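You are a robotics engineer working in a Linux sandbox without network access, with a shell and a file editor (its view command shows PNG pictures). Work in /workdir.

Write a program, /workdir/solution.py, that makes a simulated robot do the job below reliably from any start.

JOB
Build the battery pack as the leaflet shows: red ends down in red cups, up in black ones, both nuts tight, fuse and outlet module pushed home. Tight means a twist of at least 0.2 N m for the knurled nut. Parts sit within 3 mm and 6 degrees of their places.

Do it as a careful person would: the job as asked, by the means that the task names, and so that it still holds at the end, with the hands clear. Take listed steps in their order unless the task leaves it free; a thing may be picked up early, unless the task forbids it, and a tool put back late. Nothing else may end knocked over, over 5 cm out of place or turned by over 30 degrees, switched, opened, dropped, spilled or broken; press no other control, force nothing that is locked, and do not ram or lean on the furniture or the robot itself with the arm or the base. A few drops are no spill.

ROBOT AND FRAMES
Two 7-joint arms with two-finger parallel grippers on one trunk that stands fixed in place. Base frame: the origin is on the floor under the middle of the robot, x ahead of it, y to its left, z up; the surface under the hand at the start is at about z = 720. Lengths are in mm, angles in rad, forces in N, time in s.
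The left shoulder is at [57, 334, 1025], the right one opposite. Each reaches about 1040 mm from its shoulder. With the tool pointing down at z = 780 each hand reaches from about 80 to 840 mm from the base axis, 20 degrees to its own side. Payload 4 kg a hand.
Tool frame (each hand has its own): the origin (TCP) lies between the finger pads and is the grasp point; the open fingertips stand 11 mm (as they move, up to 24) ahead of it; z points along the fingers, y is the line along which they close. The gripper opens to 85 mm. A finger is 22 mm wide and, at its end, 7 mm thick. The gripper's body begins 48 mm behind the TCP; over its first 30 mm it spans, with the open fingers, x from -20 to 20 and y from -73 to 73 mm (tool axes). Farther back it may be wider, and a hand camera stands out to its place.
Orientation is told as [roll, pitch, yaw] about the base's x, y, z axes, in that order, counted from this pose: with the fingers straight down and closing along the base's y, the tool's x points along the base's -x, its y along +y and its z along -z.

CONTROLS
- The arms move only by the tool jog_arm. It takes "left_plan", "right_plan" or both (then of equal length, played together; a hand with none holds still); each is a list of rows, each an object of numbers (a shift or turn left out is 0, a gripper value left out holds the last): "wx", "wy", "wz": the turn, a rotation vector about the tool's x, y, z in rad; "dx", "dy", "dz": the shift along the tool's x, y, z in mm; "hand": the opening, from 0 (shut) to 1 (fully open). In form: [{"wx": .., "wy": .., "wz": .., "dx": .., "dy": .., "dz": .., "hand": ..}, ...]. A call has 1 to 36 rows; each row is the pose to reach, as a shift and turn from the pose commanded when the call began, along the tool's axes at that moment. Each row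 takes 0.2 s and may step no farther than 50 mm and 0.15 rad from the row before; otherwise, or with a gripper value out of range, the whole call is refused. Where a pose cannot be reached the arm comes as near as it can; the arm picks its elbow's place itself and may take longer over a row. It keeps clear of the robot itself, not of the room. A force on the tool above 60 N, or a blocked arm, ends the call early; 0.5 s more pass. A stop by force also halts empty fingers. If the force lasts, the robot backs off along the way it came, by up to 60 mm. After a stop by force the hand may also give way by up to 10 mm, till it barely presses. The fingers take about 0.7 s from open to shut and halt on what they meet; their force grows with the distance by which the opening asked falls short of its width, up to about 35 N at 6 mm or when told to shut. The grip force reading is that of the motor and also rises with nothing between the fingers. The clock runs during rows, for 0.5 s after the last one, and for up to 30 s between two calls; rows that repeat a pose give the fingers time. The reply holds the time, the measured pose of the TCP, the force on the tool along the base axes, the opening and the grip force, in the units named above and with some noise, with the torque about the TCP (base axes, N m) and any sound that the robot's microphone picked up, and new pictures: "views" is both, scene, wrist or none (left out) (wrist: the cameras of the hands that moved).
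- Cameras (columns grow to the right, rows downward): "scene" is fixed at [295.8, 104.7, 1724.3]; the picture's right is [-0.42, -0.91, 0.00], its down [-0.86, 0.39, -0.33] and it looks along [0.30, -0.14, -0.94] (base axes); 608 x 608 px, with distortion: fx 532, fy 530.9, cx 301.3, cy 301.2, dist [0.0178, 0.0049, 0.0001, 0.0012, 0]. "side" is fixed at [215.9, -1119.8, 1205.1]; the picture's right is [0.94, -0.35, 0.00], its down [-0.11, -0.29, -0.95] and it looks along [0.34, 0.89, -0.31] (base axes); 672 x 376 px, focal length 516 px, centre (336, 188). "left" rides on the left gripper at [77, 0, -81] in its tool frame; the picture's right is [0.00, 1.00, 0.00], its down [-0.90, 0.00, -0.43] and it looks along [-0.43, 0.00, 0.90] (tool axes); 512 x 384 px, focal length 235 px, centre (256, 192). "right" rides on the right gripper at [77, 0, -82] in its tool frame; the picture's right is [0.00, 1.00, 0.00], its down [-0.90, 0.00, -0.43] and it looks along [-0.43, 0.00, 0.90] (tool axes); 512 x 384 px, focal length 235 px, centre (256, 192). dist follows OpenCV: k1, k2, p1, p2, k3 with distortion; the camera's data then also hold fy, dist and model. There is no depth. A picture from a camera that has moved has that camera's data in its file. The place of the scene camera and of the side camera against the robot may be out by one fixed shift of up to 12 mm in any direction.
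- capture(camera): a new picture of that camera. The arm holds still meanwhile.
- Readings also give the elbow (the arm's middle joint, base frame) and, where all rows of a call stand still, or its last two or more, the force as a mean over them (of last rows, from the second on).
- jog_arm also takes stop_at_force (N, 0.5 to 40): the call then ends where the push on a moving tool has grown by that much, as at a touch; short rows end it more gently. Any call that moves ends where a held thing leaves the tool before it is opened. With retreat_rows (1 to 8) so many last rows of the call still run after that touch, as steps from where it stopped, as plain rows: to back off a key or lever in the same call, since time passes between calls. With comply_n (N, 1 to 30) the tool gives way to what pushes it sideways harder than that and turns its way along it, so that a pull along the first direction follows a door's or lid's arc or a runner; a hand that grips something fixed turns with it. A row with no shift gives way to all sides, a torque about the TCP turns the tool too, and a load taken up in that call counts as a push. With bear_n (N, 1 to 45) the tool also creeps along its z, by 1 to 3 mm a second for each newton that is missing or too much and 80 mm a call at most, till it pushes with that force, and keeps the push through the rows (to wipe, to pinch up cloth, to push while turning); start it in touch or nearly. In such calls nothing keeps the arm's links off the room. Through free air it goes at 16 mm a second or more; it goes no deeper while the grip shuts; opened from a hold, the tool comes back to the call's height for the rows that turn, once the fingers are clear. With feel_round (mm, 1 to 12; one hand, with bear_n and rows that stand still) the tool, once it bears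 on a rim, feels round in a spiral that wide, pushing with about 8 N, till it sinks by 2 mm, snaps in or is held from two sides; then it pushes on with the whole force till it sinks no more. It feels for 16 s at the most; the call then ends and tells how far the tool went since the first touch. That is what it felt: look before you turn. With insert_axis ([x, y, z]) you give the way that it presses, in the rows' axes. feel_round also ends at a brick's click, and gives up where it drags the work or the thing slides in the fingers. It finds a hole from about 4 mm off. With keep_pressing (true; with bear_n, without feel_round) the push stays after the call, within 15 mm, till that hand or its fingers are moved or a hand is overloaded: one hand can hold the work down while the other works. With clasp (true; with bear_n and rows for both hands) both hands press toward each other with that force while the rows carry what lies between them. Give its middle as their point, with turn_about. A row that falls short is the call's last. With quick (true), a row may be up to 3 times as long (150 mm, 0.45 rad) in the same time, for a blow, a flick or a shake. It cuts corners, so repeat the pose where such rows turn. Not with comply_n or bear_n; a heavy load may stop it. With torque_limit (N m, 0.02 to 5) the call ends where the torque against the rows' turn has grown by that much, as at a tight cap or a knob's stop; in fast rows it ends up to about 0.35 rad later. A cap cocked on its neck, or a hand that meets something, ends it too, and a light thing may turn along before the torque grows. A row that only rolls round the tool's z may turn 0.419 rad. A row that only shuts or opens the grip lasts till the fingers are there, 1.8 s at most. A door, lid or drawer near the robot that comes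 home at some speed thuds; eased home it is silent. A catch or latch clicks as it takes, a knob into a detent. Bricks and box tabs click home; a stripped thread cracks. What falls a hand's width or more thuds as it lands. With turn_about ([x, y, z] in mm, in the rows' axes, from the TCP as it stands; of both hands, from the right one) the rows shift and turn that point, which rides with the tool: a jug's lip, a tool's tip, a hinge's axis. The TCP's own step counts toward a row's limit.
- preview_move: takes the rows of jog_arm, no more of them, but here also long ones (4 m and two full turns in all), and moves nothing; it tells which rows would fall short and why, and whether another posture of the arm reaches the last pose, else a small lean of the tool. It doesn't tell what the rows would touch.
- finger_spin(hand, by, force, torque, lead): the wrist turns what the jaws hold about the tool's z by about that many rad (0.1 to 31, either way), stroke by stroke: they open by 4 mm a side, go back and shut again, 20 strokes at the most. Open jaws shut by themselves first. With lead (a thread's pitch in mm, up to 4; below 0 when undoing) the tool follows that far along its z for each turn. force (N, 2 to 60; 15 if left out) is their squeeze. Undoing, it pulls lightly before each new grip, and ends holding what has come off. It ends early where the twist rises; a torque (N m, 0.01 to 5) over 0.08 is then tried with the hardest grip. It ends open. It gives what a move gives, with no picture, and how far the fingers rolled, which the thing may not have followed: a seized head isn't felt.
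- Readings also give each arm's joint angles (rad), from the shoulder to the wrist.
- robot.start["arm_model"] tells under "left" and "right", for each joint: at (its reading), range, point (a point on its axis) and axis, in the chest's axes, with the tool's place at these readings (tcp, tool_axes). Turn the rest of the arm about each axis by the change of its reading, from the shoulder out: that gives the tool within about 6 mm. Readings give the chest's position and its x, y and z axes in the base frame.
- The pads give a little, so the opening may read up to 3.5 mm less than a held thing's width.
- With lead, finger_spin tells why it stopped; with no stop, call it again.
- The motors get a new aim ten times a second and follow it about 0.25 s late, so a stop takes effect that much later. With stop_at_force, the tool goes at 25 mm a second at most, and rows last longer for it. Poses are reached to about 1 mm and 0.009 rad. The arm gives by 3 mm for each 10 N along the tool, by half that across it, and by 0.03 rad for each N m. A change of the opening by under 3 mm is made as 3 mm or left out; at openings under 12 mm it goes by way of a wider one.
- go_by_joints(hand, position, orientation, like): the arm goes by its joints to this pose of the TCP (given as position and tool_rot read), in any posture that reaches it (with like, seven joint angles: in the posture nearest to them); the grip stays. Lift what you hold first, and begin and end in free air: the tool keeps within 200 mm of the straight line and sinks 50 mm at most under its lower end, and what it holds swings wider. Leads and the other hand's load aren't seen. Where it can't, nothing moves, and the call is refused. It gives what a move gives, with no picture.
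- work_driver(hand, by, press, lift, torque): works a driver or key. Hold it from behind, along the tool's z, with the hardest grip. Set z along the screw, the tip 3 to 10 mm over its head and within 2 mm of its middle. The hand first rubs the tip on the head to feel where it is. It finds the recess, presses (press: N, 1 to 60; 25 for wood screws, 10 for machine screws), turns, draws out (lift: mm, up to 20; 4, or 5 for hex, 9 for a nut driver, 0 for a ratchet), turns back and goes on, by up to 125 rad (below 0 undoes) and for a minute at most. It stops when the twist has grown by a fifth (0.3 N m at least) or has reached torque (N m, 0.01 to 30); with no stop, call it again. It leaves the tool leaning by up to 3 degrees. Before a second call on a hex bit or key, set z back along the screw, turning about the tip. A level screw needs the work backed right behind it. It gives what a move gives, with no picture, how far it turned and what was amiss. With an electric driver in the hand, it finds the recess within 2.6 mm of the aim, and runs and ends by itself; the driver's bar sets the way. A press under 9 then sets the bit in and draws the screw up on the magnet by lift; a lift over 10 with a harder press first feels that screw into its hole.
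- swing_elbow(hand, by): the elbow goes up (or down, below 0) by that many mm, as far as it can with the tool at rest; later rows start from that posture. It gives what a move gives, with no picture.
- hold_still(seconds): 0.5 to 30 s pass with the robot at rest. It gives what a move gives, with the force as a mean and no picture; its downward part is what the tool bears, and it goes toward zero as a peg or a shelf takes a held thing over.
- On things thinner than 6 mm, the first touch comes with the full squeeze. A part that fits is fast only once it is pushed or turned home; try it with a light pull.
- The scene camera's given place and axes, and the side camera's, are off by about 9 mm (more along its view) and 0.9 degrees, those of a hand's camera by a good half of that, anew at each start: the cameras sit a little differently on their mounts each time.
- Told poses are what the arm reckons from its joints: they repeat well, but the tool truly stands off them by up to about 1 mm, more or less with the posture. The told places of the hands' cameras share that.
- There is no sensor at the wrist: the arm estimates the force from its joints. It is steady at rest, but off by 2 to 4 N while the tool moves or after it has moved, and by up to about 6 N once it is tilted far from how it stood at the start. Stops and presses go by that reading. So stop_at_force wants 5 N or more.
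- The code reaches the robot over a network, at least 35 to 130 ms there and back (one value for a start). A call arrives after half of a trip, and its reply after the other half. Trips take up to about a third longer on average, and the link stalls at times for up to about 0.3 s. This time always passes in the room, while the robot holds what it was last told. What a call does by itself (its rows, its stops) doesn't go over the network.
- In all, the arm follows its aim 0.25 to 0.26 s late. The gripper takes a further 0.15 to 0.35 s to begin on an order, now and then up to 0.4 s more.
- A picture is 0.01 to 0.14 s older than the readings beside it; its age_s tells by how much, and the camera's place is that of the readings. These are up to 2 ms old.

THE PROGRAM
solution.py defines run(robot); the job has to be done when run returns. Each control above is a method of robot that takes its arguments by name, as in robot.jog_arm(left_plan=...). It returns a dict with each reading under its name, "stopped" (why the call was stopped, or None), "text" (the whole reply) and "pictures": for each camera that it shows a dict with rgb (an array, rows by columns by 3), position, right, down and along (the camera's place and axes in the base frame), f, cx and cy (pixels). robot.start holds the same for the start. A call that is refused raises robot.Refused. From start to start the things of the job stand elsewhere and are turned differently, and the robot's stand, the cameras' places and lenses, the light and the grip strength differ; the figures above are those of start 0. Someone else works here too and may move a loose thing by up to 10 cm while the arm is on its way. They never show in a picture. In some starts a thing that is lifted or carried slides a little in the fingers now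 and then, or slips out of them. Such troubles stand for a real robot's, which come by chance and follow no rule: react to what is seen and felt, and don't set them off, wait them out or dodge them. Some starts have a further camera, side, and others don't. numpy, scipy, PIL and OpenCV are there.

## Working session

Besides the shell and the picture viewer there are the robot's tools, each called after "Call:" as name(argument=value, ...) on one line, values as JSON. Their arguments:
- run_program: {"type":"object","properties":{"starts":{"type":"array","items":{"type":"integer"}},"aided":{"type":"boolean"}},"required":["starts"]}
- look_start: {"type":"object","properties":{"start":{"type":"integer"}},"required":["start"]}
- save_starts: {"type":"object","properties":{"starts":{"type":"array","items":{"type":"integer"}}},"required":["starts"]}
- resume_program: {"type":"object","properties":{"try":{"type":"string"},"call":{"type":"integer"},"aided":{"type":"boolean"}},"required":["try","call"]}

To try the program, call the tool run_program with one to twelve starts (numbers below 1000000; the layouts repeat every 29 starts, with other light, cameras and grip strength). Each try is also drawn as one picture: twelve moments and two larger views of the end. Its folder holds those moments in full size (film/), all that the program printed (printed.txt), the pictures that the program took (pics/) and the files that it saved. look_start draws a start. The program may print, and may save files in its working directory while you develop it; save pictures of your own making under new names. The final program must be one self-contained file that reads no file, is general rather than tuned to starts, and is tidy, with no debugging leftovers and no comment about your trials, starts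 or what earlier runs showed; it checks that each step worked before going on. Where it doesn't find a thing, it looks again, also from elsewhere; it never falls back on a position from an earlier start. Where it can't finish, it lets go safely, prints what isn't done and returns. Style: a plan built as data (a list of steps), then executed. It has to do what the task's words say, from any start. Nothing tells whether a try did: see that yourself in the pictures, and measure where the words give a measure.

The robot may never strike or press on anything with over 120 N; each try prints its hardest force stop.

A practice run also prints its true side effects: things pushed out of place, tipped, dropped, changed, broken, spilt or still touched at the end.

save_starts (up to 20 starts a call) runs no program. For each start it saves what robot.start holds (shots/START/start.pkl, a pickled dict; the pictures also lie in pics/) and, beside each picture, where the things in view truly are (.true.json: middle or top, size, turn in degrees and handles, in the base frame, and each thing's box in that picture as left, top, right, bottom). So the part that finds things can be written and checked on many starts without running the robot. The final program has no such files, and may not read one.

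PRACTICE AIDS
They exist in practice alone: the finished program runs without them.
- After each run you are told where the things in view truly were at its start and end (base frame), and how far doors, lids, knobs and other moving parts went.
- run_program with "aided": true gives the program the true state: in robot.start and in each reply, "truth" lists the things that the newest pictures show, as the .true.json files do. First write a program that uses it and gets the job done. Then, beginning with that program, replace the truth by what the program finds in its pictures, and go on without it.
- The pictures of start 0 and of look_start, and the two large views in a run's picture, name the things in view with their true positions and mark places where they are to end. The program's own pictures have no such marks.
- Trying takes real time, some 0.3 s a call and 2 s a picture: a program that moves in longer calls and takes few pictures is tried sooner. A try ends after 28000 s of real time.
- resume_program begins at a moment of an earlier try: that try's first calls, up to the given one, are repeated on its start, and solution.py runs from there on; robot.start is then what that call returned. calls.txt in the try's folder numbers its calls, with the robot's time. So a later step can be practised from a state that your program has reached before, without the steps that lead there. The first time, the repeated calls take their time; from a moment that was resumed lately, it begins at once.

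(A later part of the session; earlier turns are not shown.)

```bash
cd /workdir; for d in runs/024_*; do echo "== $d"; grep -n -B3 -A6 "feel_round" $d/log.txt | grep -v "^--" | cut -c1-230 | head -60; done 2>&1 | head -220
```

```text
== runs/024_start108
760-   #572 t1226.0 jog_arm {'stop_at_force': 7.0} L [705.9 -61.2 878.7] r13 e[ 0.3 -0.2 17.5]/0.23 F[-2.2 -0.2  2.1] o21.8
761-      > touch
762-   sink h 11.9 drift [ 0.3 -0.2]
763:   #573 t1228.5 jog_arm {'bear_n': 8, 'feel_round': 3, 'insert_axis': [0.5, 0.0, 0.87]} L [705.8 -61.2 872.3] r1 e[-0.1 -0.  -6.4]/0.42 F[-2.2 -0.1  2.7] o21.8
764-      > stopped in row 1 (left hand): it sank and bears again, or is held from two sides {'the left tool went since the first touch': [-0.2, 0.1, -5.9]} 
765-   #574 t1229.9 jog_arm {'stop_at_force': 7.0} L [705.8 -61.2 872.3] r6 e[ 0.   0.  11.1]/0.00 F[-0.7  0.4  2.7] o21.8
766-      > touch
767-   sink h 5.5 drift [0. 0.]
768-   #575 t1232.9 jog_arm {'stop_at_force': 22.0} L [705.9 -61.5 866.6] r12 e[ 0.1 -0.3 17.4]/0.84 F[-10.2   4.1  21.5] o21.8
769-      >  {'heard': 'snap'} 
== runs/024_start117
717-   #587 t1074.3 jog_arm {'stop_at_force': 7.0} R [ 720.2 -166.3  859. ] r9 e[ 0.4 -0.5 13.7]/0.11 F[-1.4 -1.2 -1.2] o25.2
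718-      > touch
719-   sink h 8.1 drift [ 0.4 -0.5]
720:   #588 t1092.3 jog_arm {'bear_n': 8, 'feel_round': 3, 'insert_axis': [-0.0, -0.01, 1.0]} R [ 718.7 -168.6  849.9] r1 e[-1.5 -2.3 -9.1]/2.38 F[-5.4 -3.5 10.5] o25.2
721-      >  {'the right tool went since the first touch': [-0.8, -1.5, -1.0]} 
722-   #589 t1093.6 jog_arm {'stop_at_force': 7.0} R [ 718.7 -168.6  849.9] r3 e[0.  0.  4.6]/0.47 F[-5.8 -4.6 14.9] o25.2
723-   #590 t1094.5 jog_arm  R [ 718.7 -168.6  849.9] r1 e[-0.  0.  1.]/0.11 F[-4.2 -4.2 11.3] o25.2
724-   sink h -1.0 drift [0. 0.]
725-   #591 t1096.2 jog_arm  R [ 718.7 -168.5  849.9] r1 e[0.  0.1 0.6]/0.07 F[-1.4 -2.1  1.9] o39.9
726-   #592 t1097.5 jog_arm  R [ 717.7 -167.5  883.8] r3 e[-1.   1.1 -7.5]/0.54 F[-0.7 -0.3 -2.6] o39.9
796-   #652 t1361.0 jog_arm {'stop_at_force': 7.0} R [707.7 -62.8 882.3] r13 e[ 0.1 -0.1 22.1]/0.33 F[ 2.5  1.4 -0.8] o21.9
797-      > touch
798-   sink h 16.5 drift [ 0.1 -0.1]
799:   #653 t1365.2 jog_arm {'bear_n': 8, 'feel_round': 3, 'insert_axis': [0.7, 0.0, 0.71]} R [706.2 -62.7 871.6] r1 e[ -1.5   0.1 -10.7]/0.92 F[ 1.5 -0.7  1.1] o21.9
800-      > stopped in row 1 (right hand): it sank and bears again, or is held from two sides {'the right tool went since the first touch': [-1.1, 0.1, -10.4]} 
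801-   #654 t1366.7 jog_arm {'stop_at_force': 7.0} R [706.2 -62.7 871.5] r6 e[ 0.   0.  11.3]/0.06 F[ 3.  -1.6  1.1] o21.9
802-      > touch
803-   sink h 5.7 drift [-0. -0.]
804-   #655 t1369.8 jog_arm {'stop_at_force': 22.0} R [706.9 -62.3 865.8] r12 e[ 0.7  0.4 17.6]/0.36 F[1.9 0.2 1.8] o21.9
805-      > stopped in row 12 (right hand): the force on the tool changed by as much as was asked {'heard': 'snap'} 
872-   #706 t1444.9 jog_arm {'stop_at_force': 22.0} L [724.1 -92.8 871.9] r14 e[ 0.3 -0.1 24. ]/0.18 F[-0.3 -0.7 -2.2] o30.0
873-      > touch
874-   sink h 6.4 drift [ 0.3 -0.1]
875:   #707 t1462.2 jog_arm {'bear_n': 8, 'feel_round': 3, 'insert_axis': [-0.62, -0.0, 0.79]} L [724.6 -92.9 870.8] r1 e[ 0.5 -0.1 -1.1]/0.66 F[-6.5  1.   7. ] o30.0
876-      >  {'the left tool went since the first touch': [0.5, -0.1, -1.1]} 
877-   #708 t1463.8 jog_arm {'stop_at_force': 7.0} L [724.2 -92.8 870.4] r6 e[-0.4  0.1 10.5]/0.11 F[-4.6  0.3 -0.7] o30.0
878-      > touch
879-   sink h 4.9 drift [-0.4  0.1]
880-   #709 t1466.8 jog_arm {'stop_at_force': 22.0} L [724.3 -92.7 866.1] r12 e[ 0.1  0.1 18.2]/0.29 F[-9.9  4.2 17.9] o30.0
881-      >  {'heard': 'snap'} 
== runs/024_start118
614-   #539 t911.8 jog_arm {'stop_at_force': 7.0} R [ 720.3 -114.9  858. ] r9 e[ 0.1 -0.3 11.8]/0.00 F[-0.3 -0.7  1.1] o26.0
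615-      > touch
616-   sink h 6.2 drift [ 0.1 -0.3]
617:   #540 t925.6 jog_arm {'bear_n': 8, 'feel_round': 3, 'insert_axis': [-0.01, -0.0, 1.0]} R [ 717.  -124.1  849.5] r1 e[-3.3 -9.2 -8.5]/0.97 F[6.5 2.1 7.8] o25.2
618-      >  {'the right tool went since the first touch': [-3.3, -8.3, -1.4]} 
619-   #541 t926.7 jog_arm {'stop_at_force': 7.0} R [ 717.3 -124.3  849.3] r2 e[ 0.3 -0.2  3.1]/0.56 F[ 7.2  1.9 11. ] o25.2
620-   #542 t927.5 jog_arm  R [ 717.2 -124.4  849.3] r1 e[-0.1 -0.1  1. ]/0.27 F[7.1 3.1 8.7] o25.2
621-   sink h -2.5 drift [ 0.2 -0.3]
622-   #543 t929.2 jog_arm  R [ 717.4 -124.3  849.3] r1 e[0.1 0.  0.6]/0.20 F[ 0.5 -1.  -0.2] o39.9
623-   #544 t930.4 jog_arm  R [ 713.  -127.7  881.8] r3 e[-4.3 -3.4 -8.9]/1.19 F[ 0.9 -0.9 -0.4] o39.9
== runs/024_start80
330-   #273 t363.4 jog_arm {'stop_at_force': 7.0} R [ 720.9 -184.2  884. ] r30 e[  0.1  -0.8 101. ]/0.14 F[0.3 1.1 1.9] o15.8
331-      > touch
332-   sink h 95.4 drift [ 0.1 -0.8]
333:   #274 t372.9 jog_arm {'bear_n': 8, 'feel_round': 3, 'insert_axis': [0.79, -0.0, 0.62]} R [ 720.  -186.2  804. ] r1 e[ -0.9  -2.  -80. ]/1.52 F[0.3 0.1 3.3] o15.8
334-      >  {'the right tool went since the first touch': [-1.0, -2.1, -79.9]} 
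335-   #275 t375.8 jog_arm {'stop_at_force': 7.0} R [ 719.9 -186.6  789. ] r11 e[-0.1 -0.4  6. ]/0.00 F[ 0.6 -0.5  5.5] o15.8
336-      > touch
337-   sink h 0.4 drift [-0.1 -0.4]
338-   #276 t377.0 jog_arm  R [ 719.  -186.1  788.7] r1 e[-0.9  0.5 -0.3]/0.00 F[ 1.9 -0.5  3.5] o29.9
339-   #277 t378.2 jog_arm  R [ 719.  -185.9  829.7] r3 e[-0.9  0.7 -1.3]/0.14 F[ 0.6 -0.6  1.2] o29.9
724-   #564 t1163.5 jog_arm {'stop_at_force': 7.0} L [700.7 -63.7 884.3] r13 e[-0.4 -0.2 23.4]/0.49 F[-1.  -2.2  3. ] o22.0
725-      > touch
726-   sink h 17.8 drift [-0.4 -0.2]
727:   #565 t1176.7 jog_arm {'bear_n': 8, 'feel_round': 3, 'insert_axis': [0.71, 0.0, 0.7]} L [704.7 -56.4 865.1] r1 e[  4.    7.3 -19.2]/4.53 F[ 0.  -2.6  4. ] o22.0
728-      > stopped in row 1 (left hand): it sank and bears again, or is held from two sides {'the left tool went since the first touch': [3.6, 7.3, -19.0]} 
729-   #566 t1177.8 jog_arm {'stop_at_force': 7.0} L [704.9 -56.6 864.9] r3 e[ 0.2 -0.2  4. ]/0.31 F[-0.9 -1.8  7.9] o22.0
730-   #567 t1178.6 jog_arm  L [705.  -56.7 864.9] r1 e[ 0.1 -0.1  1. ]/0.13 F[ 0.2 -2.4  5.1] o22.0
731-   sink h -1.6 drift [ 0.3 -0.3]
732-   #568 t1180.7 jog_arm {'stop_at_force': 22.0} L [705.9 -57.5 863.6] r8 e[ 1.  -0.9 14.7]/1.27 F[-5.4 -0.1 22.4] o22.0
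733-   #569 t1181.5 jog_arm  L [705.8 -57.5 863.6] r1 e[-0.1  0.   1. ]/0.14 F[-0.4 -2.   6.9] o22.0
== runs/024_start81
433-   #335 t492.6 jog_arm {'stop_at_force': 7.0} R [ 722.4 -109.4  865.5] r15 e[ 0.3  0.1 25. ]/0.06 F[1.1 0.1 0. ] o36.0
434-      > touch
435-   sink h 19.4 drift [0.3 0.1]
436:   #336 t498.9 jog_arm {'bear_n': 8, 'feel_round': 3, 'insert_axis': [-0.04, 0.0, 1.0]} R [ 719.7 -108.   845.8] r1 e[ -2.7   1.4 -19.7]/0.81 F[ 1.2 -0.1  0. ] o36.0
437-      > stopped in row 1 (right hand): it sank and bears again, or is held from two sides {'the right tool went since the first touch': [-2.8, 1.2, -20.0]} 
438-   #337 t500.6 jog_arm {'stop_at_force': 7.0} R [ 719.6 -108.   845.8] r3 e[-0.1  0.   5.3]/0.00 F[1.  0.2 0.3] o36.0
439-      > touch
440-   sink h -0.3 drift [-0.1  0. ]
441-   #338 t501.8 jog_arm  R [ 720.2 -108.2  845.4] r1 e[ 0.6 -0.2 -0.4]/0.00 F[ 0.8  0.3 -0.6] o50.0
442-   #339 t503.0 jog_arm  R [ 719.6 -107.8  886.6] r3 e[ 0.   0.2 -1.2]/0.06 F[ 0.2  0.5 -3.6] o50.0
459-   #351 t517.8 jog_arm {'stop_at_force': 7.0} R [720.6 -12.1 866.6] r9 e[ 1.4  0.9 17.6]/0.51 F[-0.4  0.3 -0.9] o25.2
460-      > touch
461-   sink h 12.0 drift [1.4 0.9]
462:   #352 t526.2 jog_arm {'bear_n': 8, 'feel_round': 3, 'insert_axis': [-0.12, -0.0, 0.99]} R [715.2 -10.9 853.9] r1 e[ -5.4   1.2 -12.7]/1.61 F[-4.5  0.6  0.8] o25.2
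463-      > stopped in row 1 (right hand): it sank and bears again, or is held from two sides {'the right tool went since the first touch': [-3.6, 1.8, -0.2]} 
464-   #353 t527.4 jog_arm {'stop_at_force': 7.0} R [715.  -10.9 853.8] r3 e[-0.2 -0.   4.8]/0.21 F[-5.6  0.2  5.1] o25.2
465-   #354 t528.3 jog_arm  R [715.  -10.9 853.8] r1 e[0. 0. 1.]/0.08 F[-4.1  0.9  1.4] o25.2
466-   sink h -0.8 drift [-0.2 -0. ]
467-   #355 t529.9 jog_arm  R [714.9 -10.9 853.7] r1 e[-0.1  0.   0.5]/0.09 F[ 0.2  1.5 -0.7] o40.0
468-   #356 t531.1 jog_arm  R [716.7 -11.1 894.3] r3 e[ 1.7 -0.2 -0.9]/0.40 F[ 0.9  0.4 -2. ] o40.0
620-   #481 t969.9 jog_arm {'stop_at_force': 7.0} R [ 711.9 -164.2  860.1] r9 e[ 0.5  0.3 13.9]/0.00 F[-0.4  0.2 -1.7] o26.0
621-      > touch
622-   sink h 8.3 drift [0.5 0.3]
623:   #482 t978.9 jog_arm {'bear_n': 8, 'feel_round': 3, 'insert_axis': [0.0, 0.0, 1.0]} R [ 709.1 -168.1  852.7] r1 e[-2.8 -3.9 -7.4]/1.96 F[ 1.8  1.7 -3.5] o26.0
624-      > stopped in row 1 (right hand): it sank and bears again, or is held from two sides {'the right tool went since the first touch': [-2.6, -2.9, 0.3]} 
625-   #483 t980.7 jog_arm {'stop_at_force': 7.0} R [ 710.1 -168.2  851.9] r4 e[ 1.  -0.1  5.7]/0.29 F[ 1.7  1.4 -2.8] o26.0
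626-      > touch
627-   sink h 0.1 drift [ 1.  -0.1]
628-   #484 t982.0 jog_arm  R [ 707.5 -167.5  852.1] r1 e[-2.6  0.7  0.2]/0.00 F[ 0.2  1.5 -2.2] o39.6
629-   #485 t983.3 jog_arm  R [ 707.7 -167.6  894.1] r3 e[-2.4  0.6  0.2]/0.31 F[ 0.5  1.9 -0.2] o39.6
== runs/024_start82
382-   #309 t434.7 jog_arm {'stop_at_force': 7.0} L [719.7  12.7 825.9] r18 e[-0.   0.4 20. ]/0.31 F[-0.1  0.1 -0.6] o58.8
383-      > touch
384-   sink h 14.4 drift [0.  0.4]
385:   #310 t443.5 jog_arm {'bear_n': 8, 'feel_round': 3, 'insert_axis': [0.27, 0.0, 0.96]} L [715.6  13.1 813.3] r1 e[ -4.1   0.4 -12.6]/1.90 F[ 2.  -1.3 -2.1] o58.8
386-      > stopped in row 1 (left hand): it sank and bears again, or is held from two sides {'the left tool went since the first touch': [-4.5, 1.1, 1.6]} 
387-   #311 t445.0 jog_arm {'stop_at_force': 7.0} L [716.7  12.7 812.4] r4 e[ 1.1 -0.4  6.5]/0.11 F[ 1.7 -2.   0.1] o58.8
388-      > touch
389-   sink h 0.9 drift [ 1.1 -0.4]
390-   #312 t446.2 jog_arm  L [714.6  13.6 812.3] r1 e[-2.1  0.9 -0.1]/0.00 F[-0.2 -0.5 -0.4] o73.5
391-   #313 t447.4 jog_arm  L [714.3  14.2 853.6] r3 e[-2.4  1.5 -0.8]/0.15 F[-0.7 -0.8 -1. ] o73.5
== runs/024_start83
84-   #75 t122.4 jog_arm {'stop_at_force': 7.0} R [ 736.  -105.6  822.3] r11 e[ 0.6 -0.7 16.2]/0.00 F[0.3 1.6 0.7] o17.9
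85-      > touch
86-   sink h 10.6 drift [ 0.6 -0.7]
87:   #76 t140.3 jog_arm {'bear_n': 8, 'feel_round': 3, 'insert_axis': [-0.11, 0.0, 0.99]} R [ 735.8 -105.9  811. ] r1 e[ -0.2  -0.3 -11.3]/0.93 F[2.3 3.4 7.5] o17.9
88-      >  {'the right tool went since the first touch': [-0.5, -0.9, -0.6]} 
89-   #77 t142.1 jog_arm {'stop_at_force': 7.0} R [ 735.6 -106.1  811.1] r3 e[-0.2 -0.2  5. ]/0.51 F[ 0.6 -0.2  1.4] o17.9
90-      > touch
91-   sink h -0.6 drift [-0.2 -0.2]
92-   #78 t143.4 jog_arm  R [ 735.6 -106.1  811. ] r1 e[ 0.   0.  -0.1]/0.00 F[0.8 0.1 0.6] o32.0
93-   #79 t144.7 jog_arm  R [ 735.4 -107.1  852.4] r3 e[-0.2 -1.  -0.7]/0.00 F[ 1.4 -1.  -0.2] o32.0
355-   #275 t431.4 jog_arm {'stop_at_force': 7.0} R [720.4 -90.6 832.4] r19 e[ 0.5 -0.1 26.1]/0.40 F[ 1.  -0.3  1.4] o58.9
356-      > touch
357-   sink h 20.5 drift [ 0.5 -0.1]
358:   #276 t436.4 jog_arm {'bear_n': 8, 'feel_round': 3, 'insert_axis': [-0.14, -0.01, 0.99]} R [721.  -91.2 811.9] r1 e[  0.6  -0.6 -20.5]/0.49 F[-0.4  0.6  2.2] o58.9
359-      > stopped in row 1 (right hand): it sank and bears again, or is held from two sides {'the right tool went since the first touch': [0.6, -0.8, -20.3]} 
360-   #277 t438.0 jog_arm {'stop_at_force': 7.0} R [721.1 -91.2 811.9] r3 e[ 0.1 -0.   5.6]/0.00 F[-0.7  0.5  2.4] o58.9
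361-      > touch
362-   sink h -0.0 drift [0.1 0. ]
363-   #278 t439.3 jog_arm  R [721.1 -91.3 811.9] r1 e[ 0.  -0.1  0. ]/0.00 F[-0.2  0.8  1.7] o73.3
364-   #279 t440.5 jog_arm  R [721.  -91.7 853.9] r3 e[-0.1 -0.5  0. ]/0.16 F[-0.3  0.1  1. ] o73.3
692-   #529 t1208.3 jog_arm {'stop_at_force': 7.0} L [708.6 -58.4 882. ] r13 e[-0.9 -0.3 21.4]/0.17 F[-3.6  0.4 -2.5] o21.8
693-      > touch
694-   sink h 15.8 drift [-0.9 -0.3]
695:   #530 t1211.1 jog_arm {'bear_n': 8, 'feel_round': 3, 'insert_axis': [0.71, 0.0, 0.7]} L [708.1 -58.4 872.4] r1 e[-0.5  0.  -9.6]/0.18 F[ 1.1  1.2 -1.6] o21.8
696-      > stopped in row 1 (left hand): it sank and bears again, or is held from two sides {'the left tool went since the first touch': [-0.3, 0.2, -6.5]} 
697-   #531 t1212.7 jog_arm {'stop_at_force': 7.0} L [708.1 -58.4 872.3] r6 e[ 0.   0.  11.7]/0.08 F[-0.1  0.7 -1.5] o21.8
698-      > touch
699-   sink h 6.1 drift [-0. -0.]
700-   #532 t1215.8 jog_arm {'stop_at_force': 22.0} L [708.4 -58.7 866.6] r12 e[ 0.3 -0.3 18. ]/0.29 F[-2.8  1.8 -0.2] o21.8
701-      > stopped in row 12 (left hand): the force on the tool changed by as much as was asked {'heard': 'snap'} 
== runs/024_start84
540-   #421 t569.8 jog_arm {'stop_at_force': 7.0} L [719.9  38.7 862.3] r9 e[ 0.2  0.3 13.4]/0.00 F[0.5 1.  0.7] o25.9
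541-      > touch
542-   sink h 7.8 drift [0.2 0.3]
543:   #422 t572.6 jog_arm {'bear_n': 8, 'feel_round': 3, 'insert_axis': [-0.07, -0.01, 1.0]} L [719.5  39.1 854.4] r1 e[-0.4  0.4 -7.9]/0.42 F[1.5 0.1 0.4] o25.9
544-      > stopped in row 1 (left hand): it sank and bears again, or is held from two sides {'the left tool went since the first touch': [-0.5, 0.6, -7.8]} 
545-   #423 t573.8 jog_arm {'stop_at_force': 7.0} L [719.5  39.2 854.3] r3 e[0.  0.1 5.4]/0.16 F[-0.8  1.1  6.7] o25.9
546-   #424 t574.5 jog_arm  L [719.5  39.1 854.4] r1 e[-0.  -0.1  1.1]/0.00 F[0.8 0.2 2.6] o25.9
547-   sink h -0.2 drift [-0.  0.]
548-   #425 t575.7 jog_arm  L [719.6  39.3 853.2] r1 e[ 0.1  0.1 -0.5]/0.00 F[ 1.2 -0.1  0.1] o39.6
549-   #426 t576.8 jog_arm  L [719.6  39.3 895.2] r3 e[ 0.1  0.1 -0.5]/0.17 F[ 0.7  0.7 -0.3] o39.6
725-   #567 t1088.4 jog_arm {'stop_at_force': 7.0} L [718.9  -5.5 888.2] r13 e[ 0.3  0.5 18.7]/0.00 F[ 0.9  0.6 -1.9] o15.8
726-      > touch
727-   sink h 13.1 drift [0.3 0.5]
728:   #568 t1091.1 jog_arm {'bear_n': 8, 'feel_round': 3, 'insert_axis': [-0.38, -0.0, 0.93]} L [719.   -5.7 879. ] r1 e[ 0.1 -0.2 -9.2]/0.29 F[ 1.6 -0.2 -1.1] o15.8
729-      > stopped in row 1 (left hand): it sank and bears again, or is held from two sides {'the left tool went since the first touch': [-0.1, -0.2, -6.6]} 
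730-   #569 t1092.5 jog_arm {'stop_at_force': 7.0} L [719.   -5.8 878.8] r5 e[ 0.  -0.1  9.3]/0.00 F[ 1.6 -0.3 -0.9] o15.8
731-      > touch
732-   sink h 3.7 drift [ 0.  -0.1]
733-   #570 t1095.3 jog_arm {'stop_at_force': 22.0} L [718.6  -5.9 873.5] r11 e[-0.4 -0.1 16. ]/0.37 F[-4.9  5.  17.2] o15.8
734-      >  {'heard': 'snap'} 
== runs/024_start85
589-   #438 t945.4 jog_arm {'stop_at_force': 7.0} R [ 698.8 -112.5  880.2] r13 e[-0.8 -0.2 21.7]/0.65 F[-2.7 -2.1 -0.1] o22.0
590-      > touch
591-   sink h 16.1 drift [-0.8 -0.2]
592:   #439 t948.6 jog_arm {'bear_n': 8, 'feel_round': 3, 'insert_axis': [0.5, -0.01, 0.86]} R [ 697.6 -112.3  870.5] r1 e[-1.2  0.2 -9.7]/0.75 F[-0.8 -3.   1.5] o22.0
593-      > stopped in row 1 (right hand): it sank and bears again, or is held from two sides {'the right tool went since the first touch': [-1.5, 0.1, -9.7]} 
594-   #440 t950.0 jog_arm {'stop_at_force': 7.0} R [ 697.4 -112.3  870.4] r7 e[-0.2 -0.  12. ]/0.24 F[-0.7 -3.2  0.5] o22.0
595-      > touch
596-   sink h 6.4 drift [-0.2  0. ]
597-   #441 t953.2 jog_arm {'stop_at_force': 22.0} R [ 698.6 -112.1  863.9] r12 e[ 1.2  0.2 17.5]/0.44 F[-1.  -2.7  1.9] o22.0
598-      > stopped in row 12 (right hand): the force on the tool changed by as much as was asked {'heard': 'snap'} 
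== runs/024_start86
434-   #355 t493.2 jog_arm {'stop_at_force': 7.0} R [721.  -79.9 833.7] r12 e[ 0.6  0.5 10.6]/0.06 F[-0.4 -1.2  0.7] o56.1
435-      > touch
436-   sink h 5.0 drift [0.6 0.5]
437:   #356 t495.9 jog_arm {'bear_n': 8, 'feel_round': 3, 'insert_axis': [-0.02, -0.0, 1.0]} R [720.9 -80.7 828.2] r1 e[-0.1 -0.8 -5.5]/0.78 F[0.7 0.1 0.8] o56.1
438-      > stopped in row 1 (right hand): it sank and bears again, or is held from two sides {'the right tool went since the first touch': [-0.4, -0.7, -5.4]} 
439-   #357 t497.1 jog_arm {'stop_at_force': 7.0} R [721.3 -80.6 828. ] r3 e[0.4 0.1 4.9]/0.00 F[-0.5 -0.5  6.7] o56.1
440-   #358 t497.9 jog_arm  R [721.2 -80.6 828.1] r1 e[-0.1 -0.   1.1]/0.00 F[ 0.1 -0.1  3.4] o56.1
441-   sink h -0.7 drift [0.3 0.1]
442-   #359 t499.0 jog_arm  R [721.  -80.7 826.8] r1 e[-0.3 -0.1 -0.6]/0.00 F[ 0.5 -0.2  0.2] o70.5
443-   #360 t500.2 jog_arm  R [721.1 -80.3 868.6] r3 e[-0.2  0.3 -0.8]/0.06 F[ 0.5  0.  -0.4] o70.5
```

```bash
cd /workdir; cat src/40_scene.py; cat src/45_relief.py
```

```text
# ---------------------------------------------------------------------------
# The scene: where everything is, as far as the pictures have shown it.
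# ---------------------------------------------------------------------------

LEAFLET = Shape("leaflet", [box(1, 0, 2, 420, 0, 297, "white")], step=20)
LARGE_PARTS = (BASE, HOLDER, BOARD)
COLOURED_PARTS = (CELL,) * 8 + (RED_LINK, BLUE_LINK, BLACK_LINK, FUSE)
PALE_PARTS = (SLEEVE, SLEEVE, NUT, NUT, OUTLET)
PARTS = LARGE_PARTS + COLOURED_PARTS + PALE_PARTS
STAND_HEIGHT = 8.0
CREDIBLE, SURE = 0.4, 0.5
HALF_TURNS = [turn(axis, 180) for axis in (X, Y, Z)]
QUARTER_TURNS = [pose(axes=axes) for axes in Rotation.create_group("O").as_matrix()]
VIEW_ERROR = np.array([0.6, 0.6, 0.4, 0.04, 0.04, 0.04])
FLAT, LOOSE, PLAY = (4, 4, 0, 0, 0, 10), (4, 4, 4, 6, 6, 10), (0.25, 0.25, 0.1, 0.1, 0.1, 0.15)
GRIPPED, SLID = (0.4, 0.5, 0.25, 0.3, 0.6, 0.4), (2, 0.5, 2, 0.3, 3, 0.4)
OFFERED, ARM_TO_ARM = (1.5, 1.5, 1.5, 0.4, 0.4, 0.4), (0.8, 0.8, 0.8, 0.1, 0.1, 0.1)


def sight_fingers(mount, views):
    """Shifts a camera on its mount until the hand's pads lie where its pictures show them."""
    traces = [Trace(view, Thing(pad_outlines(view.opening)), carried_along=True) for view in views]
    for spans in ((either_way(12, 1.5), either_way(12, 1), either_way(24, 1.5)), (either_way(2, 0.5),) * 3):
        trials = motions(np.eye(4), *spans, [0], [0], [0])
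        scores = sum(trace.rate(trace.view.tool @ trials @ inv(trace.view.tool)) for trace in traces[:2])
        mount.pose = inv(trials[scores.argmax()]) @ mount.pose
    adjust(traces, [Freedom([mount], mount.pose, [5, 5, 5, 0.05, 0.05, 0.05])], [2, 1.5])
    for view in views:
        view.cover_hand()
    return traces


def fit(thing, views, others, flat):
    """Fits a guess to the views, `flat` on its floor or in any attitude. Returns its merit, and notes its evidence."""
    shape, thing.evidence = thing.shape, 0.0
    traces = traces_of(thing, views, others, 4)
    if not traces:
        return 0.0
    near, swing = either_way(3, 1.5), np.degrees(2 / shape.radius) * np.arange(-2, 3)
    climb(thing, traces, motions(pose(thing.middle), either_way(10, 2.5), either_way(10, 2.5), [0], [0], [0], [0]))
    upright = shape.fold == ROUND and abs(thing.pose[2, 2]) > 0.95
    climb(thing, traces, motions(pose(thing.middle), near, near, [0] if flat else near, [0], [0], [0] if upright else swing))
    if not flat:
        climb(thing, traces, motions(pose(thing.middle), [0], [0], near, 1.5 * swing, 1.5 * swing, [0]))
    freedom = Freedom([thing], pose(thing.middle), FLAT if flat else LOOSE)
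    adjust(traces, [freedom], [3, 2, 2])
    traces = traces_of(thing, views, others, 4)
    adjust(traces, [freedom], [1.5])
    score = merit(agreement(traces))
    thing.evidence = (score - CREDIBLE / 2) * sum(len(trace.rows) for trace in traces)
    return score * (len(traces) > 1 or flat)


class Scene:
    """The mat, the leaflet and the parts whose places are known."""

    def __init__(self):
        self.mat, self.fixtures, self.things, self.pack = None, [], [], []
        self.first_views, self.first_solids = [], []

    def solids(self, *but):
        return self.fixtures + [solid for thing in self.things if thing not in but for solid in thing.solids]

    @property
    def loose(self):
        return [thing for thing in self.things if thing not in self.pack]

    def one(self, shape):
        return next((thing for thing in self.things if thing.shape is shape), None)

    def over_pack(self, thing):
        """Whether a thing lies on the pack, or leans over its base."""
        hull = apply(inv(self.pack[0].pose) @ thing.pose, thing.shape.hull)
        return (np.abs(hull[:, :2]) < BASE.high[:2] - 3).all(1).any()

    def floor(self, points):
        """The height of the mat or the table under some points. On the robot's side, both end together."""
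        local = apply(inv(self.mat.pose), points)[..., :2]
        return TABLE_HEIGHT * (local[..., 0] > MAT.low[0] - 4) + MAT_THICKNESS * (np.abs(local) < MAT.high[:2] + 4).all(-1)

    @staticmethod
    def find_mat(views):
        for guess, *_ in Volume(views, (400, -700, 732), (950, 700, 732), 6).guesses(MAT, 1):
            mat = Thing(MAT, shift(z=TABLE_HEIGHT - guess[2, 3]) @ guess @ turn(Z, 0 if guess[0, 0] > 0 else 180))
            for across, along, swing in ((18, 0, 3), (0, 210, 0), (9, 9, 1.5), (0, 120, 0), (6, 6, 1)):
                traces = traces_of(mat, views, None, len(views))
                climb(mat, traces, motions(
                    mat.pose, either_way(across, 3), either_way(along, 3), [0], [0], [0], either_way(swing, 0.5)))
            return mat
        return None

    def find_leaflet(self, views):
        """The solids of the leaflet, which leans back from its foot behind the mat."""
        edge, middle = self.mat.middle[0] + MAT.high[0], self.mat.middle[1]
        volume = Volume(views, (edge + 10, middle - 550, 720.5), (edge + 320, middle + 550, 720.5), 2.5)
        for foot, *_ in volume.guesses(LEAFLET_FOOT, 1):
            foot = foot @ turn(Z, 0 if foot[0, 0] > 0 else 180) @ shift(-4)
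            leaflet = Thing(LEAFLET, foot @ turn(Y, 22))
            traces = traces_of(leaflet, views, None, 10)
            for spans in ((4, 0, 9, 1), (0, 40, 6, 0), (3, 4, 3, 0.5)):
                ahead, along, lean, swing = map(either_way, spans, (1, 2, 1.5, 0.5))
                climb(leaflet, traces, motions(foot, ahead, along, [0], [0], lean, swing))
            adjust(traces, [Freedom([leaflet], foot, [3, 10, 0, 0, 5, 1])], [5, 4, 3, 2])
            levels = np.r_[0:40:4, 40:301:13]
            return moved(leaflet.pose, [box(10, 0, 20, 424, low, high) for low, high in zip(levels, levels[1:])])
        return []

    def calibrate(self, views, pad_traces, rounds):
        """Fits the errors of the views, the things and, given traces of the pads, the cameras' mounts to one another.

        Each round is a reach in pixels and the share of its usual error that a view may have.
        """
        traces = [trace for thing in [self.mat] + self.things for trace in traces_of(
            thing, views, Solids(self.solids(thing)[len(self.fixtures):]), 12 if thing.shape.radius > 60 else 4)]
        mounts = {trace.view.mount for trace in pad_traces}
        freedoms = [Freedom([mount], mount.pose, [3, 3, 3, 0.6, 0.6, 0.6]) for mount in mounts]
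        groups = [[thing] for thing in [self.mat] + self.loose] + [self.pack] * bool(self.pack)
        freedoms += [Freedom(group, pose(group[0].middle), LOOSE if group[0].askew else FLAT) for group in groups]
        for reach, share in rounds:
            errors = [Freedom([view.error], np.eye(4), share * VIEW_ERROR, view.error.pose) for view in views]
            adjust(traces + pad_traces, freedoms + errors, [reach])

    def missing(self, shapes, held=()):
        left = list(shapes)
        for thing in self.things + list(held):
            if thing.shape in left:
                left.remove(thing.shape)
        return left

    def detect(self, views, shapes, guesses, enough):
        """Adds those of the shapes that the views bear out well enough, and returns the others.

        Each guess is a shape, some poses for it at one place, and whether they lie flat on the floor.
        """
        others, found, wanted = Solids(self.solids()), [], list(shapes)
        for shape, group, flat in guesses:
            things = [Thing(shape, place) for place in group]
            for ways in ([],) if flat else (HALF_TURNS if shape in LARGE_PARTS else QUARTER_TURNS, [], []):
                scores = {thing: fit(thing, views, others, flat) for thing in things}
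                things.sort(key=lambda thing: -scores[thing] if flat else -thing.evidence * self.could_rest(thing))
                things[5:] = [Thing(shape, things[0].pose @ about(shape.body.centres[0], way)) for way in ways]
            found.append((scores[things[0]], flat, things[0]))
        for score, flat, thing in sorted(found, key=lambda entry: -entry[0] - 0.1 * entry[1]):
            if thing.shape in wanted and score > CREDIBLE / 2:
                others, loose = Solids(self.solids()), Thing(thing.shape, thing.pose)
                better = fit(loose, views, others, False)
                thing.askew = not flat or better > score + 0.1 and self.propped(loose)
                if thing.askew:
                    score, thing.pose = better, loose.pose
                if score > enough and self.could_rest(thing):
                    wanted.remove(thing.shape)
                    self.things.append(thing)
        return wanted

    def could_rest(self, thing):
        """Whether a thing lies on something, but keeps out of the table and the known things, save what it may plug into."""
        hull, known = apply(thing.pose, thing.shape.hull), Solids(self.solids())
        height = hull[:, 2].min() - TABLE_HEIGHT
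        closed = Solids(self.solids(*self.pack) + [base.solids[0] for base in self.pack[:1]])
        room = min(height, closed.distance(hull).min(), known.distance(thing.middle[None])[0])
        return room > -4 and min(height, known.distance(hull).min()) < 3 + STAND_HEIGHT * (thing.shape in LARGE_PARTS)

    def propped(self, thing):
        """Whether it could be resting on more than one floor."""
        hull = apply(thing.pose, thing.shape.hull)
        edge = np.abs(np.abs(apply(inv(self.mat.pose), hull)[:, :2]) - MAT.high[:2]).min()
        return edge < 3 or Solids(self.solids(thing)[1:]).distance(hull).min() < 3

    def volume(self, views, far, wide, top):
        """The space over the table in voxels, less what the first views showed there beside the parts."""
        x, y, _ = self.mat.middle
        block = (x - 182, y - wide, 723), (x + far, y + wide, top), 3.5
        volume = Volume(views, *block, self.solids()[1:], self.floor)
        if self.first_views:
            volume.values = cv2.subtract(volume.values, Volume(self.first_views, *block, self.first_solids, self.floor).values)
        return volume

    def seek(self, views, shapes):
        """Looks for shapes as they would lie flat near the mat; then for those still missing farther, higher and askew."""
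        for spare, thorough in ((1, False), (10, False), (4, True)):
            if not shapes:
                break
            volume, guesses = self.volume(views, *((390, 620, 880) if thorough else (270, 480, 779))), []
            for shape in dict.fromkeys(shapes):
                places, flat = shapes.count(shape) + spare, shape not in LARGE_PARTS
                if flat or not thorough:
                    guesses += [(shape, group, flat) for group in volume.guesses(shape, places, self.floor if flat else None)]
                if thorough:
                    guesses += [(shape, group, False) for group in volume.tumbled(shape, places)]
            shapes = self.detect(views, shapes, guesses, CREDIBLE if thorough else SURE)

    def level(self, thing):
        """Sets a thing that was fitted in any attitude flat on the mat or on a stand, if it all but lies so."""
        place = about(thing.pose[:3, 3], aligning(thing.pose[:3, 2], Z)) @ thing.pose
        for rise in self.floor(thing.middle) + np.array([0, STAND_HEIGHT]) - place[2, 3]:
            if abs(rise) < 2.5 and angle(thing.pose[:3, 2], Z) < 1.5:
                thing.pose, thing.askew = shift(z=rise) @ place, False

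    def set_up(self, views):
        """Finds the mat and the leaflet. Returns the traces of the pads, by which the cameras' mounts are fitted."""
        pad_traces = [trace for mount in {view.mount for view in views}
                      for trace in sight_fingers(mount, [view for view in views if view.mount is mount])]
        self.mat = self.find_mat(views)
        if self.mat:
            self.calibrate(views, pad_traces, [(5, 0.02), (5, 0.02), (4, 0.05), (3, 0.1)])
            self.fixtures = self.mat.solids + self.find_leaflet(views)
        return pad_traces

    def review(self, views):
        """Forgets the loose things that new views do not bear out, and finds the pack again."""
        self.calibrate(views, [], [(3, 0.4), (2, 0.5)])
        for thing in self.loose:
            if fit(thing, views, Solids(self.solids(thing)), not thing.askew) < CREDIBLE:
                self.things.remove(thing)
        if self.pack:
            base = self.pack[0]
            whole = Shape("pack", [solid for thing in self.pack for solid in moved(thing.seat, thing.shape.solids)], fold=1, step=6)
            others, found = Solids(self.solids(*self.pack)), [Thing(whole, base.pose)]
            scores = [fit(found[0], views, others, True)]
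            if scores[0] < CREDIBLE:
                volume = Volume(views, base.middle - [230, 230, 53], base.middle + [230, 230, 70], 4, others.items[1:], self.floor)
                found += [Thing(whole, guess) for group in volume.guesses(whole, 2, self.floor) for guess in group]
                scores += [fit(guess, views, others, True) for guess in found[1:]]
            base.pose = found[int(np.argmax(scores))].pose
            self.tidy_pack()

    def take_in(self, views, held):
        """Builds or renews the scene from views of the whole mat. The parts in the hands are not sought."""
        pad_traces = []
        if self.mat:
            self.review(views)
        else:
            pad_traces = self.set_up(views)
        if not self.mat:
            return
        if self.missing(LARGE_PARTS, held):
            self.seek(views, self.missing(LARGE_PARTS, held))
            self.calibrate(views, pad_traces, [(4, 0.05), (3, 0.1), (3, 0.2), (2, 0.4)])
            for thing in self.loose:
                if thing.shape in LARGE_PARTS and thing.askew:
                    self.level(thing)
                    if not thing.askew and thing.pose[2, 3] > self.floor(thing.middle) + 4:
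                        self.fixtures += moved(shift(z=-STAND_HEIGHT) @ thing.pose, [box(0, 0, 50, 140, 0, 7.5, "wood")])
        if not self.pack and self.one(BASE):
            self.join(self.one(BASE), np.eye(4))
        for shapes in (COLOURED_PARTS, PALE_PARTS):
            self.seek(views, self.missing(shapes, held))
        self.calibrate(views, pad_traces, [(2, 0.4), (2, 0.5), (1.5, 0.5)])
        if not self.first_views and not self.missing(PARTS, held):
            self.first_views, self.first_solids = list(views), self.solids()[1:]

    def join(self, thing, seat):
        """Makes a thing a part of the pack, at a pose in the frame of the pack's base."""
        thing.seat = seat
        self.pack.append(thing)

    def tidy_pack(self):
        for thing in self.pack[1:]:
            thing.pose = self.pack[0].pose @ thing.seat

    def follow(self, view, things, hiding=()):
        """Corrects the pose of some things, as one but for their play, from a new view. Returns its merit."""
        def traces():
            made = [Trace(view, thing, Solids(self.solids(thing) + list(hiding))) for thing in things]
            return [trace for trace in made if len(trace.rows) >= 10]

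        self.tidy_pack()
        frame, seen = pose(np.mean([thing.middle for thing in things], 0)), traces()
        if not seen:
            return 0.0
        near, swing = either_way(6, 1.5), either_way(2, 1) * 40 / max(40, things[0].shape.radius)
        trials = motions(frame, near, near, [0], [0], [0], swing)
        scores = sum(len(trace.rows) * trace.rate(trials) for trace in seen)
        if scores.max() > 1.15 * scores[len(scores) // 2]:
            for thing in things:
                thing.pose = trials[scores.argmax()] @ thing.pose
            seen = traces()
        freedoms = [Freedom([view.error], np.eye(4), VIEW_ERROR), Freedom(things, frame, LOOSE if things[0].askew else FLAT)]
        freedoms += [Freedom([thing], pose(thing.middle), PLAY) for thing in things[1:]]
        adjust(seen, freedoms, [3, 2, 1.5, 1.5])
        return merit(np.average([trace.agreement() for trace in seen], 0, [len(trace.rows) for trace in seen]))

    def turn_round(self, view, thing):
        """Gives a thing half a turn if a close view clearly speaks for that. Returns whether it did."""
        options, error = [], view.error.pose
        for place in [thing.pose] + [thing.pose @ about(thing.shape.middle, way) for way in HALF_TURNS]:
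            thing.pose, view.error.pose = place, error
            evidence = (self.follow(view, [thing]) - 0.3) * len(Trace(view, thing, Solids(self.solids(thing))).rows)
            options.append((evidence, thing.pose) if options else (evidence + 0.15 * abs(evidence) + 2, place))
        thing.pose, view.error.pose = max(options, key=lambda option: option[0])[1], error
        return thing.pose is not options[0][1]

    def sound(self, view, thing, heights):
        """Seats a thing of the pack at that one of some heights over the base's foot which a view bears out best."""
        rises = np.array([shift(z=height - thing.seat[2, 3]) for height in heights])
        thing.seat = rises[Trace(view, thing, Solids(self.solids(thing))).rate(rises).argmax()] @ thing.seat
        self.tidy_pack()

    def fit_load(self, views, load):
        """Fits a held part to the view of its own hand, and to any from the other hand.

        Returns a merit and a pose in the tool frame for each of two cases: it lies as it was gripped, or it has slid.
        """
        hand, opening, outside = views[0].hand, views[0].opening, views[1:]
        frame, gripped = hand @ shift(z=fingertip(opening) - 8), hand @ load.gripped
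        others = Solids(self.solids() + moved(hand, gripper(opening)[:11] if outside else []))

        def traces(guess):
            for view in views:
                trace = Trace(view, guess, others)
                if len(trace.rows) >= 8:
                    yield trace

        def settle(start, spread):
            guess = Thing(load.shape, start)
            errors = [Freedom([view.error], np.eye(4), ARM_TO_ARM) for view in outside]
            adjust(list(traces(guess)), [Freedom([guess], frame, spread)] + errors, [3 if outside else 2, 1.5, 1.5])
            score = sum(merit(trace.agreement()) for trace in traces(guess)) / len(views)
            for view in outside:
                view.error.pose = np.eye(4)
            return score, inv(hand) @ guess.pose

        spans = either_way(10, 1), [0], either_way(12, 1), [0], either_way(20, 2), [0]
        slides, trials, slid = grid(*spans) / [8, 1, 12, 1, 12, 1], motions(frame, *spans), []
        ratings = sum(trace.rate(trials) for trace in traces(Thing(load.shape, gripped))) * (1 - 0.1 * norm(slides, axis=1))
        for _ in range(6 if outside else 3):
            i = ratings.argmax()
            ratings[norm(slides - slides[i], axis=1) < 0.3] = 0
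            score, place = settle(trials[i] @ gripped, SLID)
            slid.append((score - 0.05 * norm(slides[i]), place))
        return settle(gripped, GRIPPED), max(slid, key=lambda case: case[0])

    def bears_out(self, view, thing, exactly):
        """Whether a view shows a thing where it is thought to be, exactly or roughly; None where it cannot tell."""
        trace = Trace(view, thing, Solids(self.solids(thing)))
        if trace.share < 0.4 or len(trace.rows) < 15:
            return None
        edges, colours = trace.agreement()
        return bool(edges > 0.27 if exactly else merit((edges, colours)) > 0.12 or colours > 0.6)

    def gone(self, view):
        """The loose things that a view should show well, and does not."""
        for thing in self.loose:
            local = apply(inv(view.frame), thing.middle)
            if norm(local) < 330 and local[2] > 0.7 * norm(local) and self.bears_out(view, thing, False) is False:
                yield thing


# ---------------------------------------------------------------------------
# Room for the hand: the scene as a map of heights.
# ---------------------------------------------------------------------------

@functools.cache
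def hand_points(opening):
    """Points on the fingers and on the rest of a hand, in its tool frame."""
    solids = gripper(opening)
    fingers = [solid_hull(solid, 6) for solid in solids[:2]] + [solid_hull(solid, 10) for solid in solids[2:6]]
    return np.vstack(fingers), np.vstack([solid_hull(solid, 15 if i < 5 else 24) for i, solid in enumerate(solids[6:])])


class Relief:
    """The heights of some solids over the table, on a grid of 1 mm."""

    LOW, SIZE = np.array([360, -780]), (800, 1560)

    def __init__(self, solids):
        self.layers, hulls = {}, [solid_hull(solid, 4 if solid.round else 1000) for solid in solids]
        self.patches = sorted(
            ((float(hull[:, 2].max()), cv2.convexHull((8 * (hull[:, :2] - self.LOW)[:, ::-1]).round().astype(np.int32)))
             for hull in hulls), key=lambda patch: patch[0])

    def heights(self, points, margin):
        """The greatest height within `margin` of each point."""
        if margin not in self.layers:
            layer = self.layers[margin] = np.full(self.SIZE, TABLE_HEIGHT, np.float32)
            for top, outline in self.patches:
                cv2.fillConvexPoly(layer, outline, top, shift=3)
                if margin:
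                    cv2.polylines(layer, [outline], True, top, 2 * margin, shift=3)
        x, y = (np.clip(points[..., i] - (self.LOW[i] - 0.5), 0, self.SIZE[i] - 1).astype(np.int32) for i in (0, 1))
        return self.layers[margin][x, y]

    def excess(self, poses, points, margin):
        """How far each pose would have to rise for the points that it carries to clear the relief by `margin` sideways."""
        rises = []
        for some in batches(poses.astype(np.float32), 300):
            world = points.astype(np.float32) @ some[:, :3, :3].transpose(0, 2, 1) + some[:, None, :3, 3]
            rises.append((self.heights(world, margin) - world[..., 2]).max(1))
        return np.concatenate(rises)

    def crowding(self, tools, width):
        """What it costs to stand at each tool pose and shut on, or open from, that width: infinite without room."""
        shut, ajar, wide = (hand_points(round(width + more)) for more in (0, 6, 12))
        costs = np.zeros(len(tools))
        for points, margin, gap_below, price in (
            (ajar[0], 1, 1.0, np.inf), (shut[0], 0, 1.0, np.inf), (wide[1], 6, 5, np.inf),
            (ajar[0], 3, 0.5, 1.0), (wide[0], 4, 0.5, 0.7), (wide[1], 16, 12, 0.7),
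        ):
            live = np.flatnonzero(np.isfinite(costs))
            costs[live[self.excess(tools[live], points, margin) > -gap_below]] += price
        return costs

    def slack(self, tool, width, most):
        """How much wider than a width the fingers can open there."""
        roomy = (more for more in range(most, 6, -2) if self.excess(tool[None], hand_points(round(width + more))[0], 3)[0] < 0)
        return next(roomy, 6)
```

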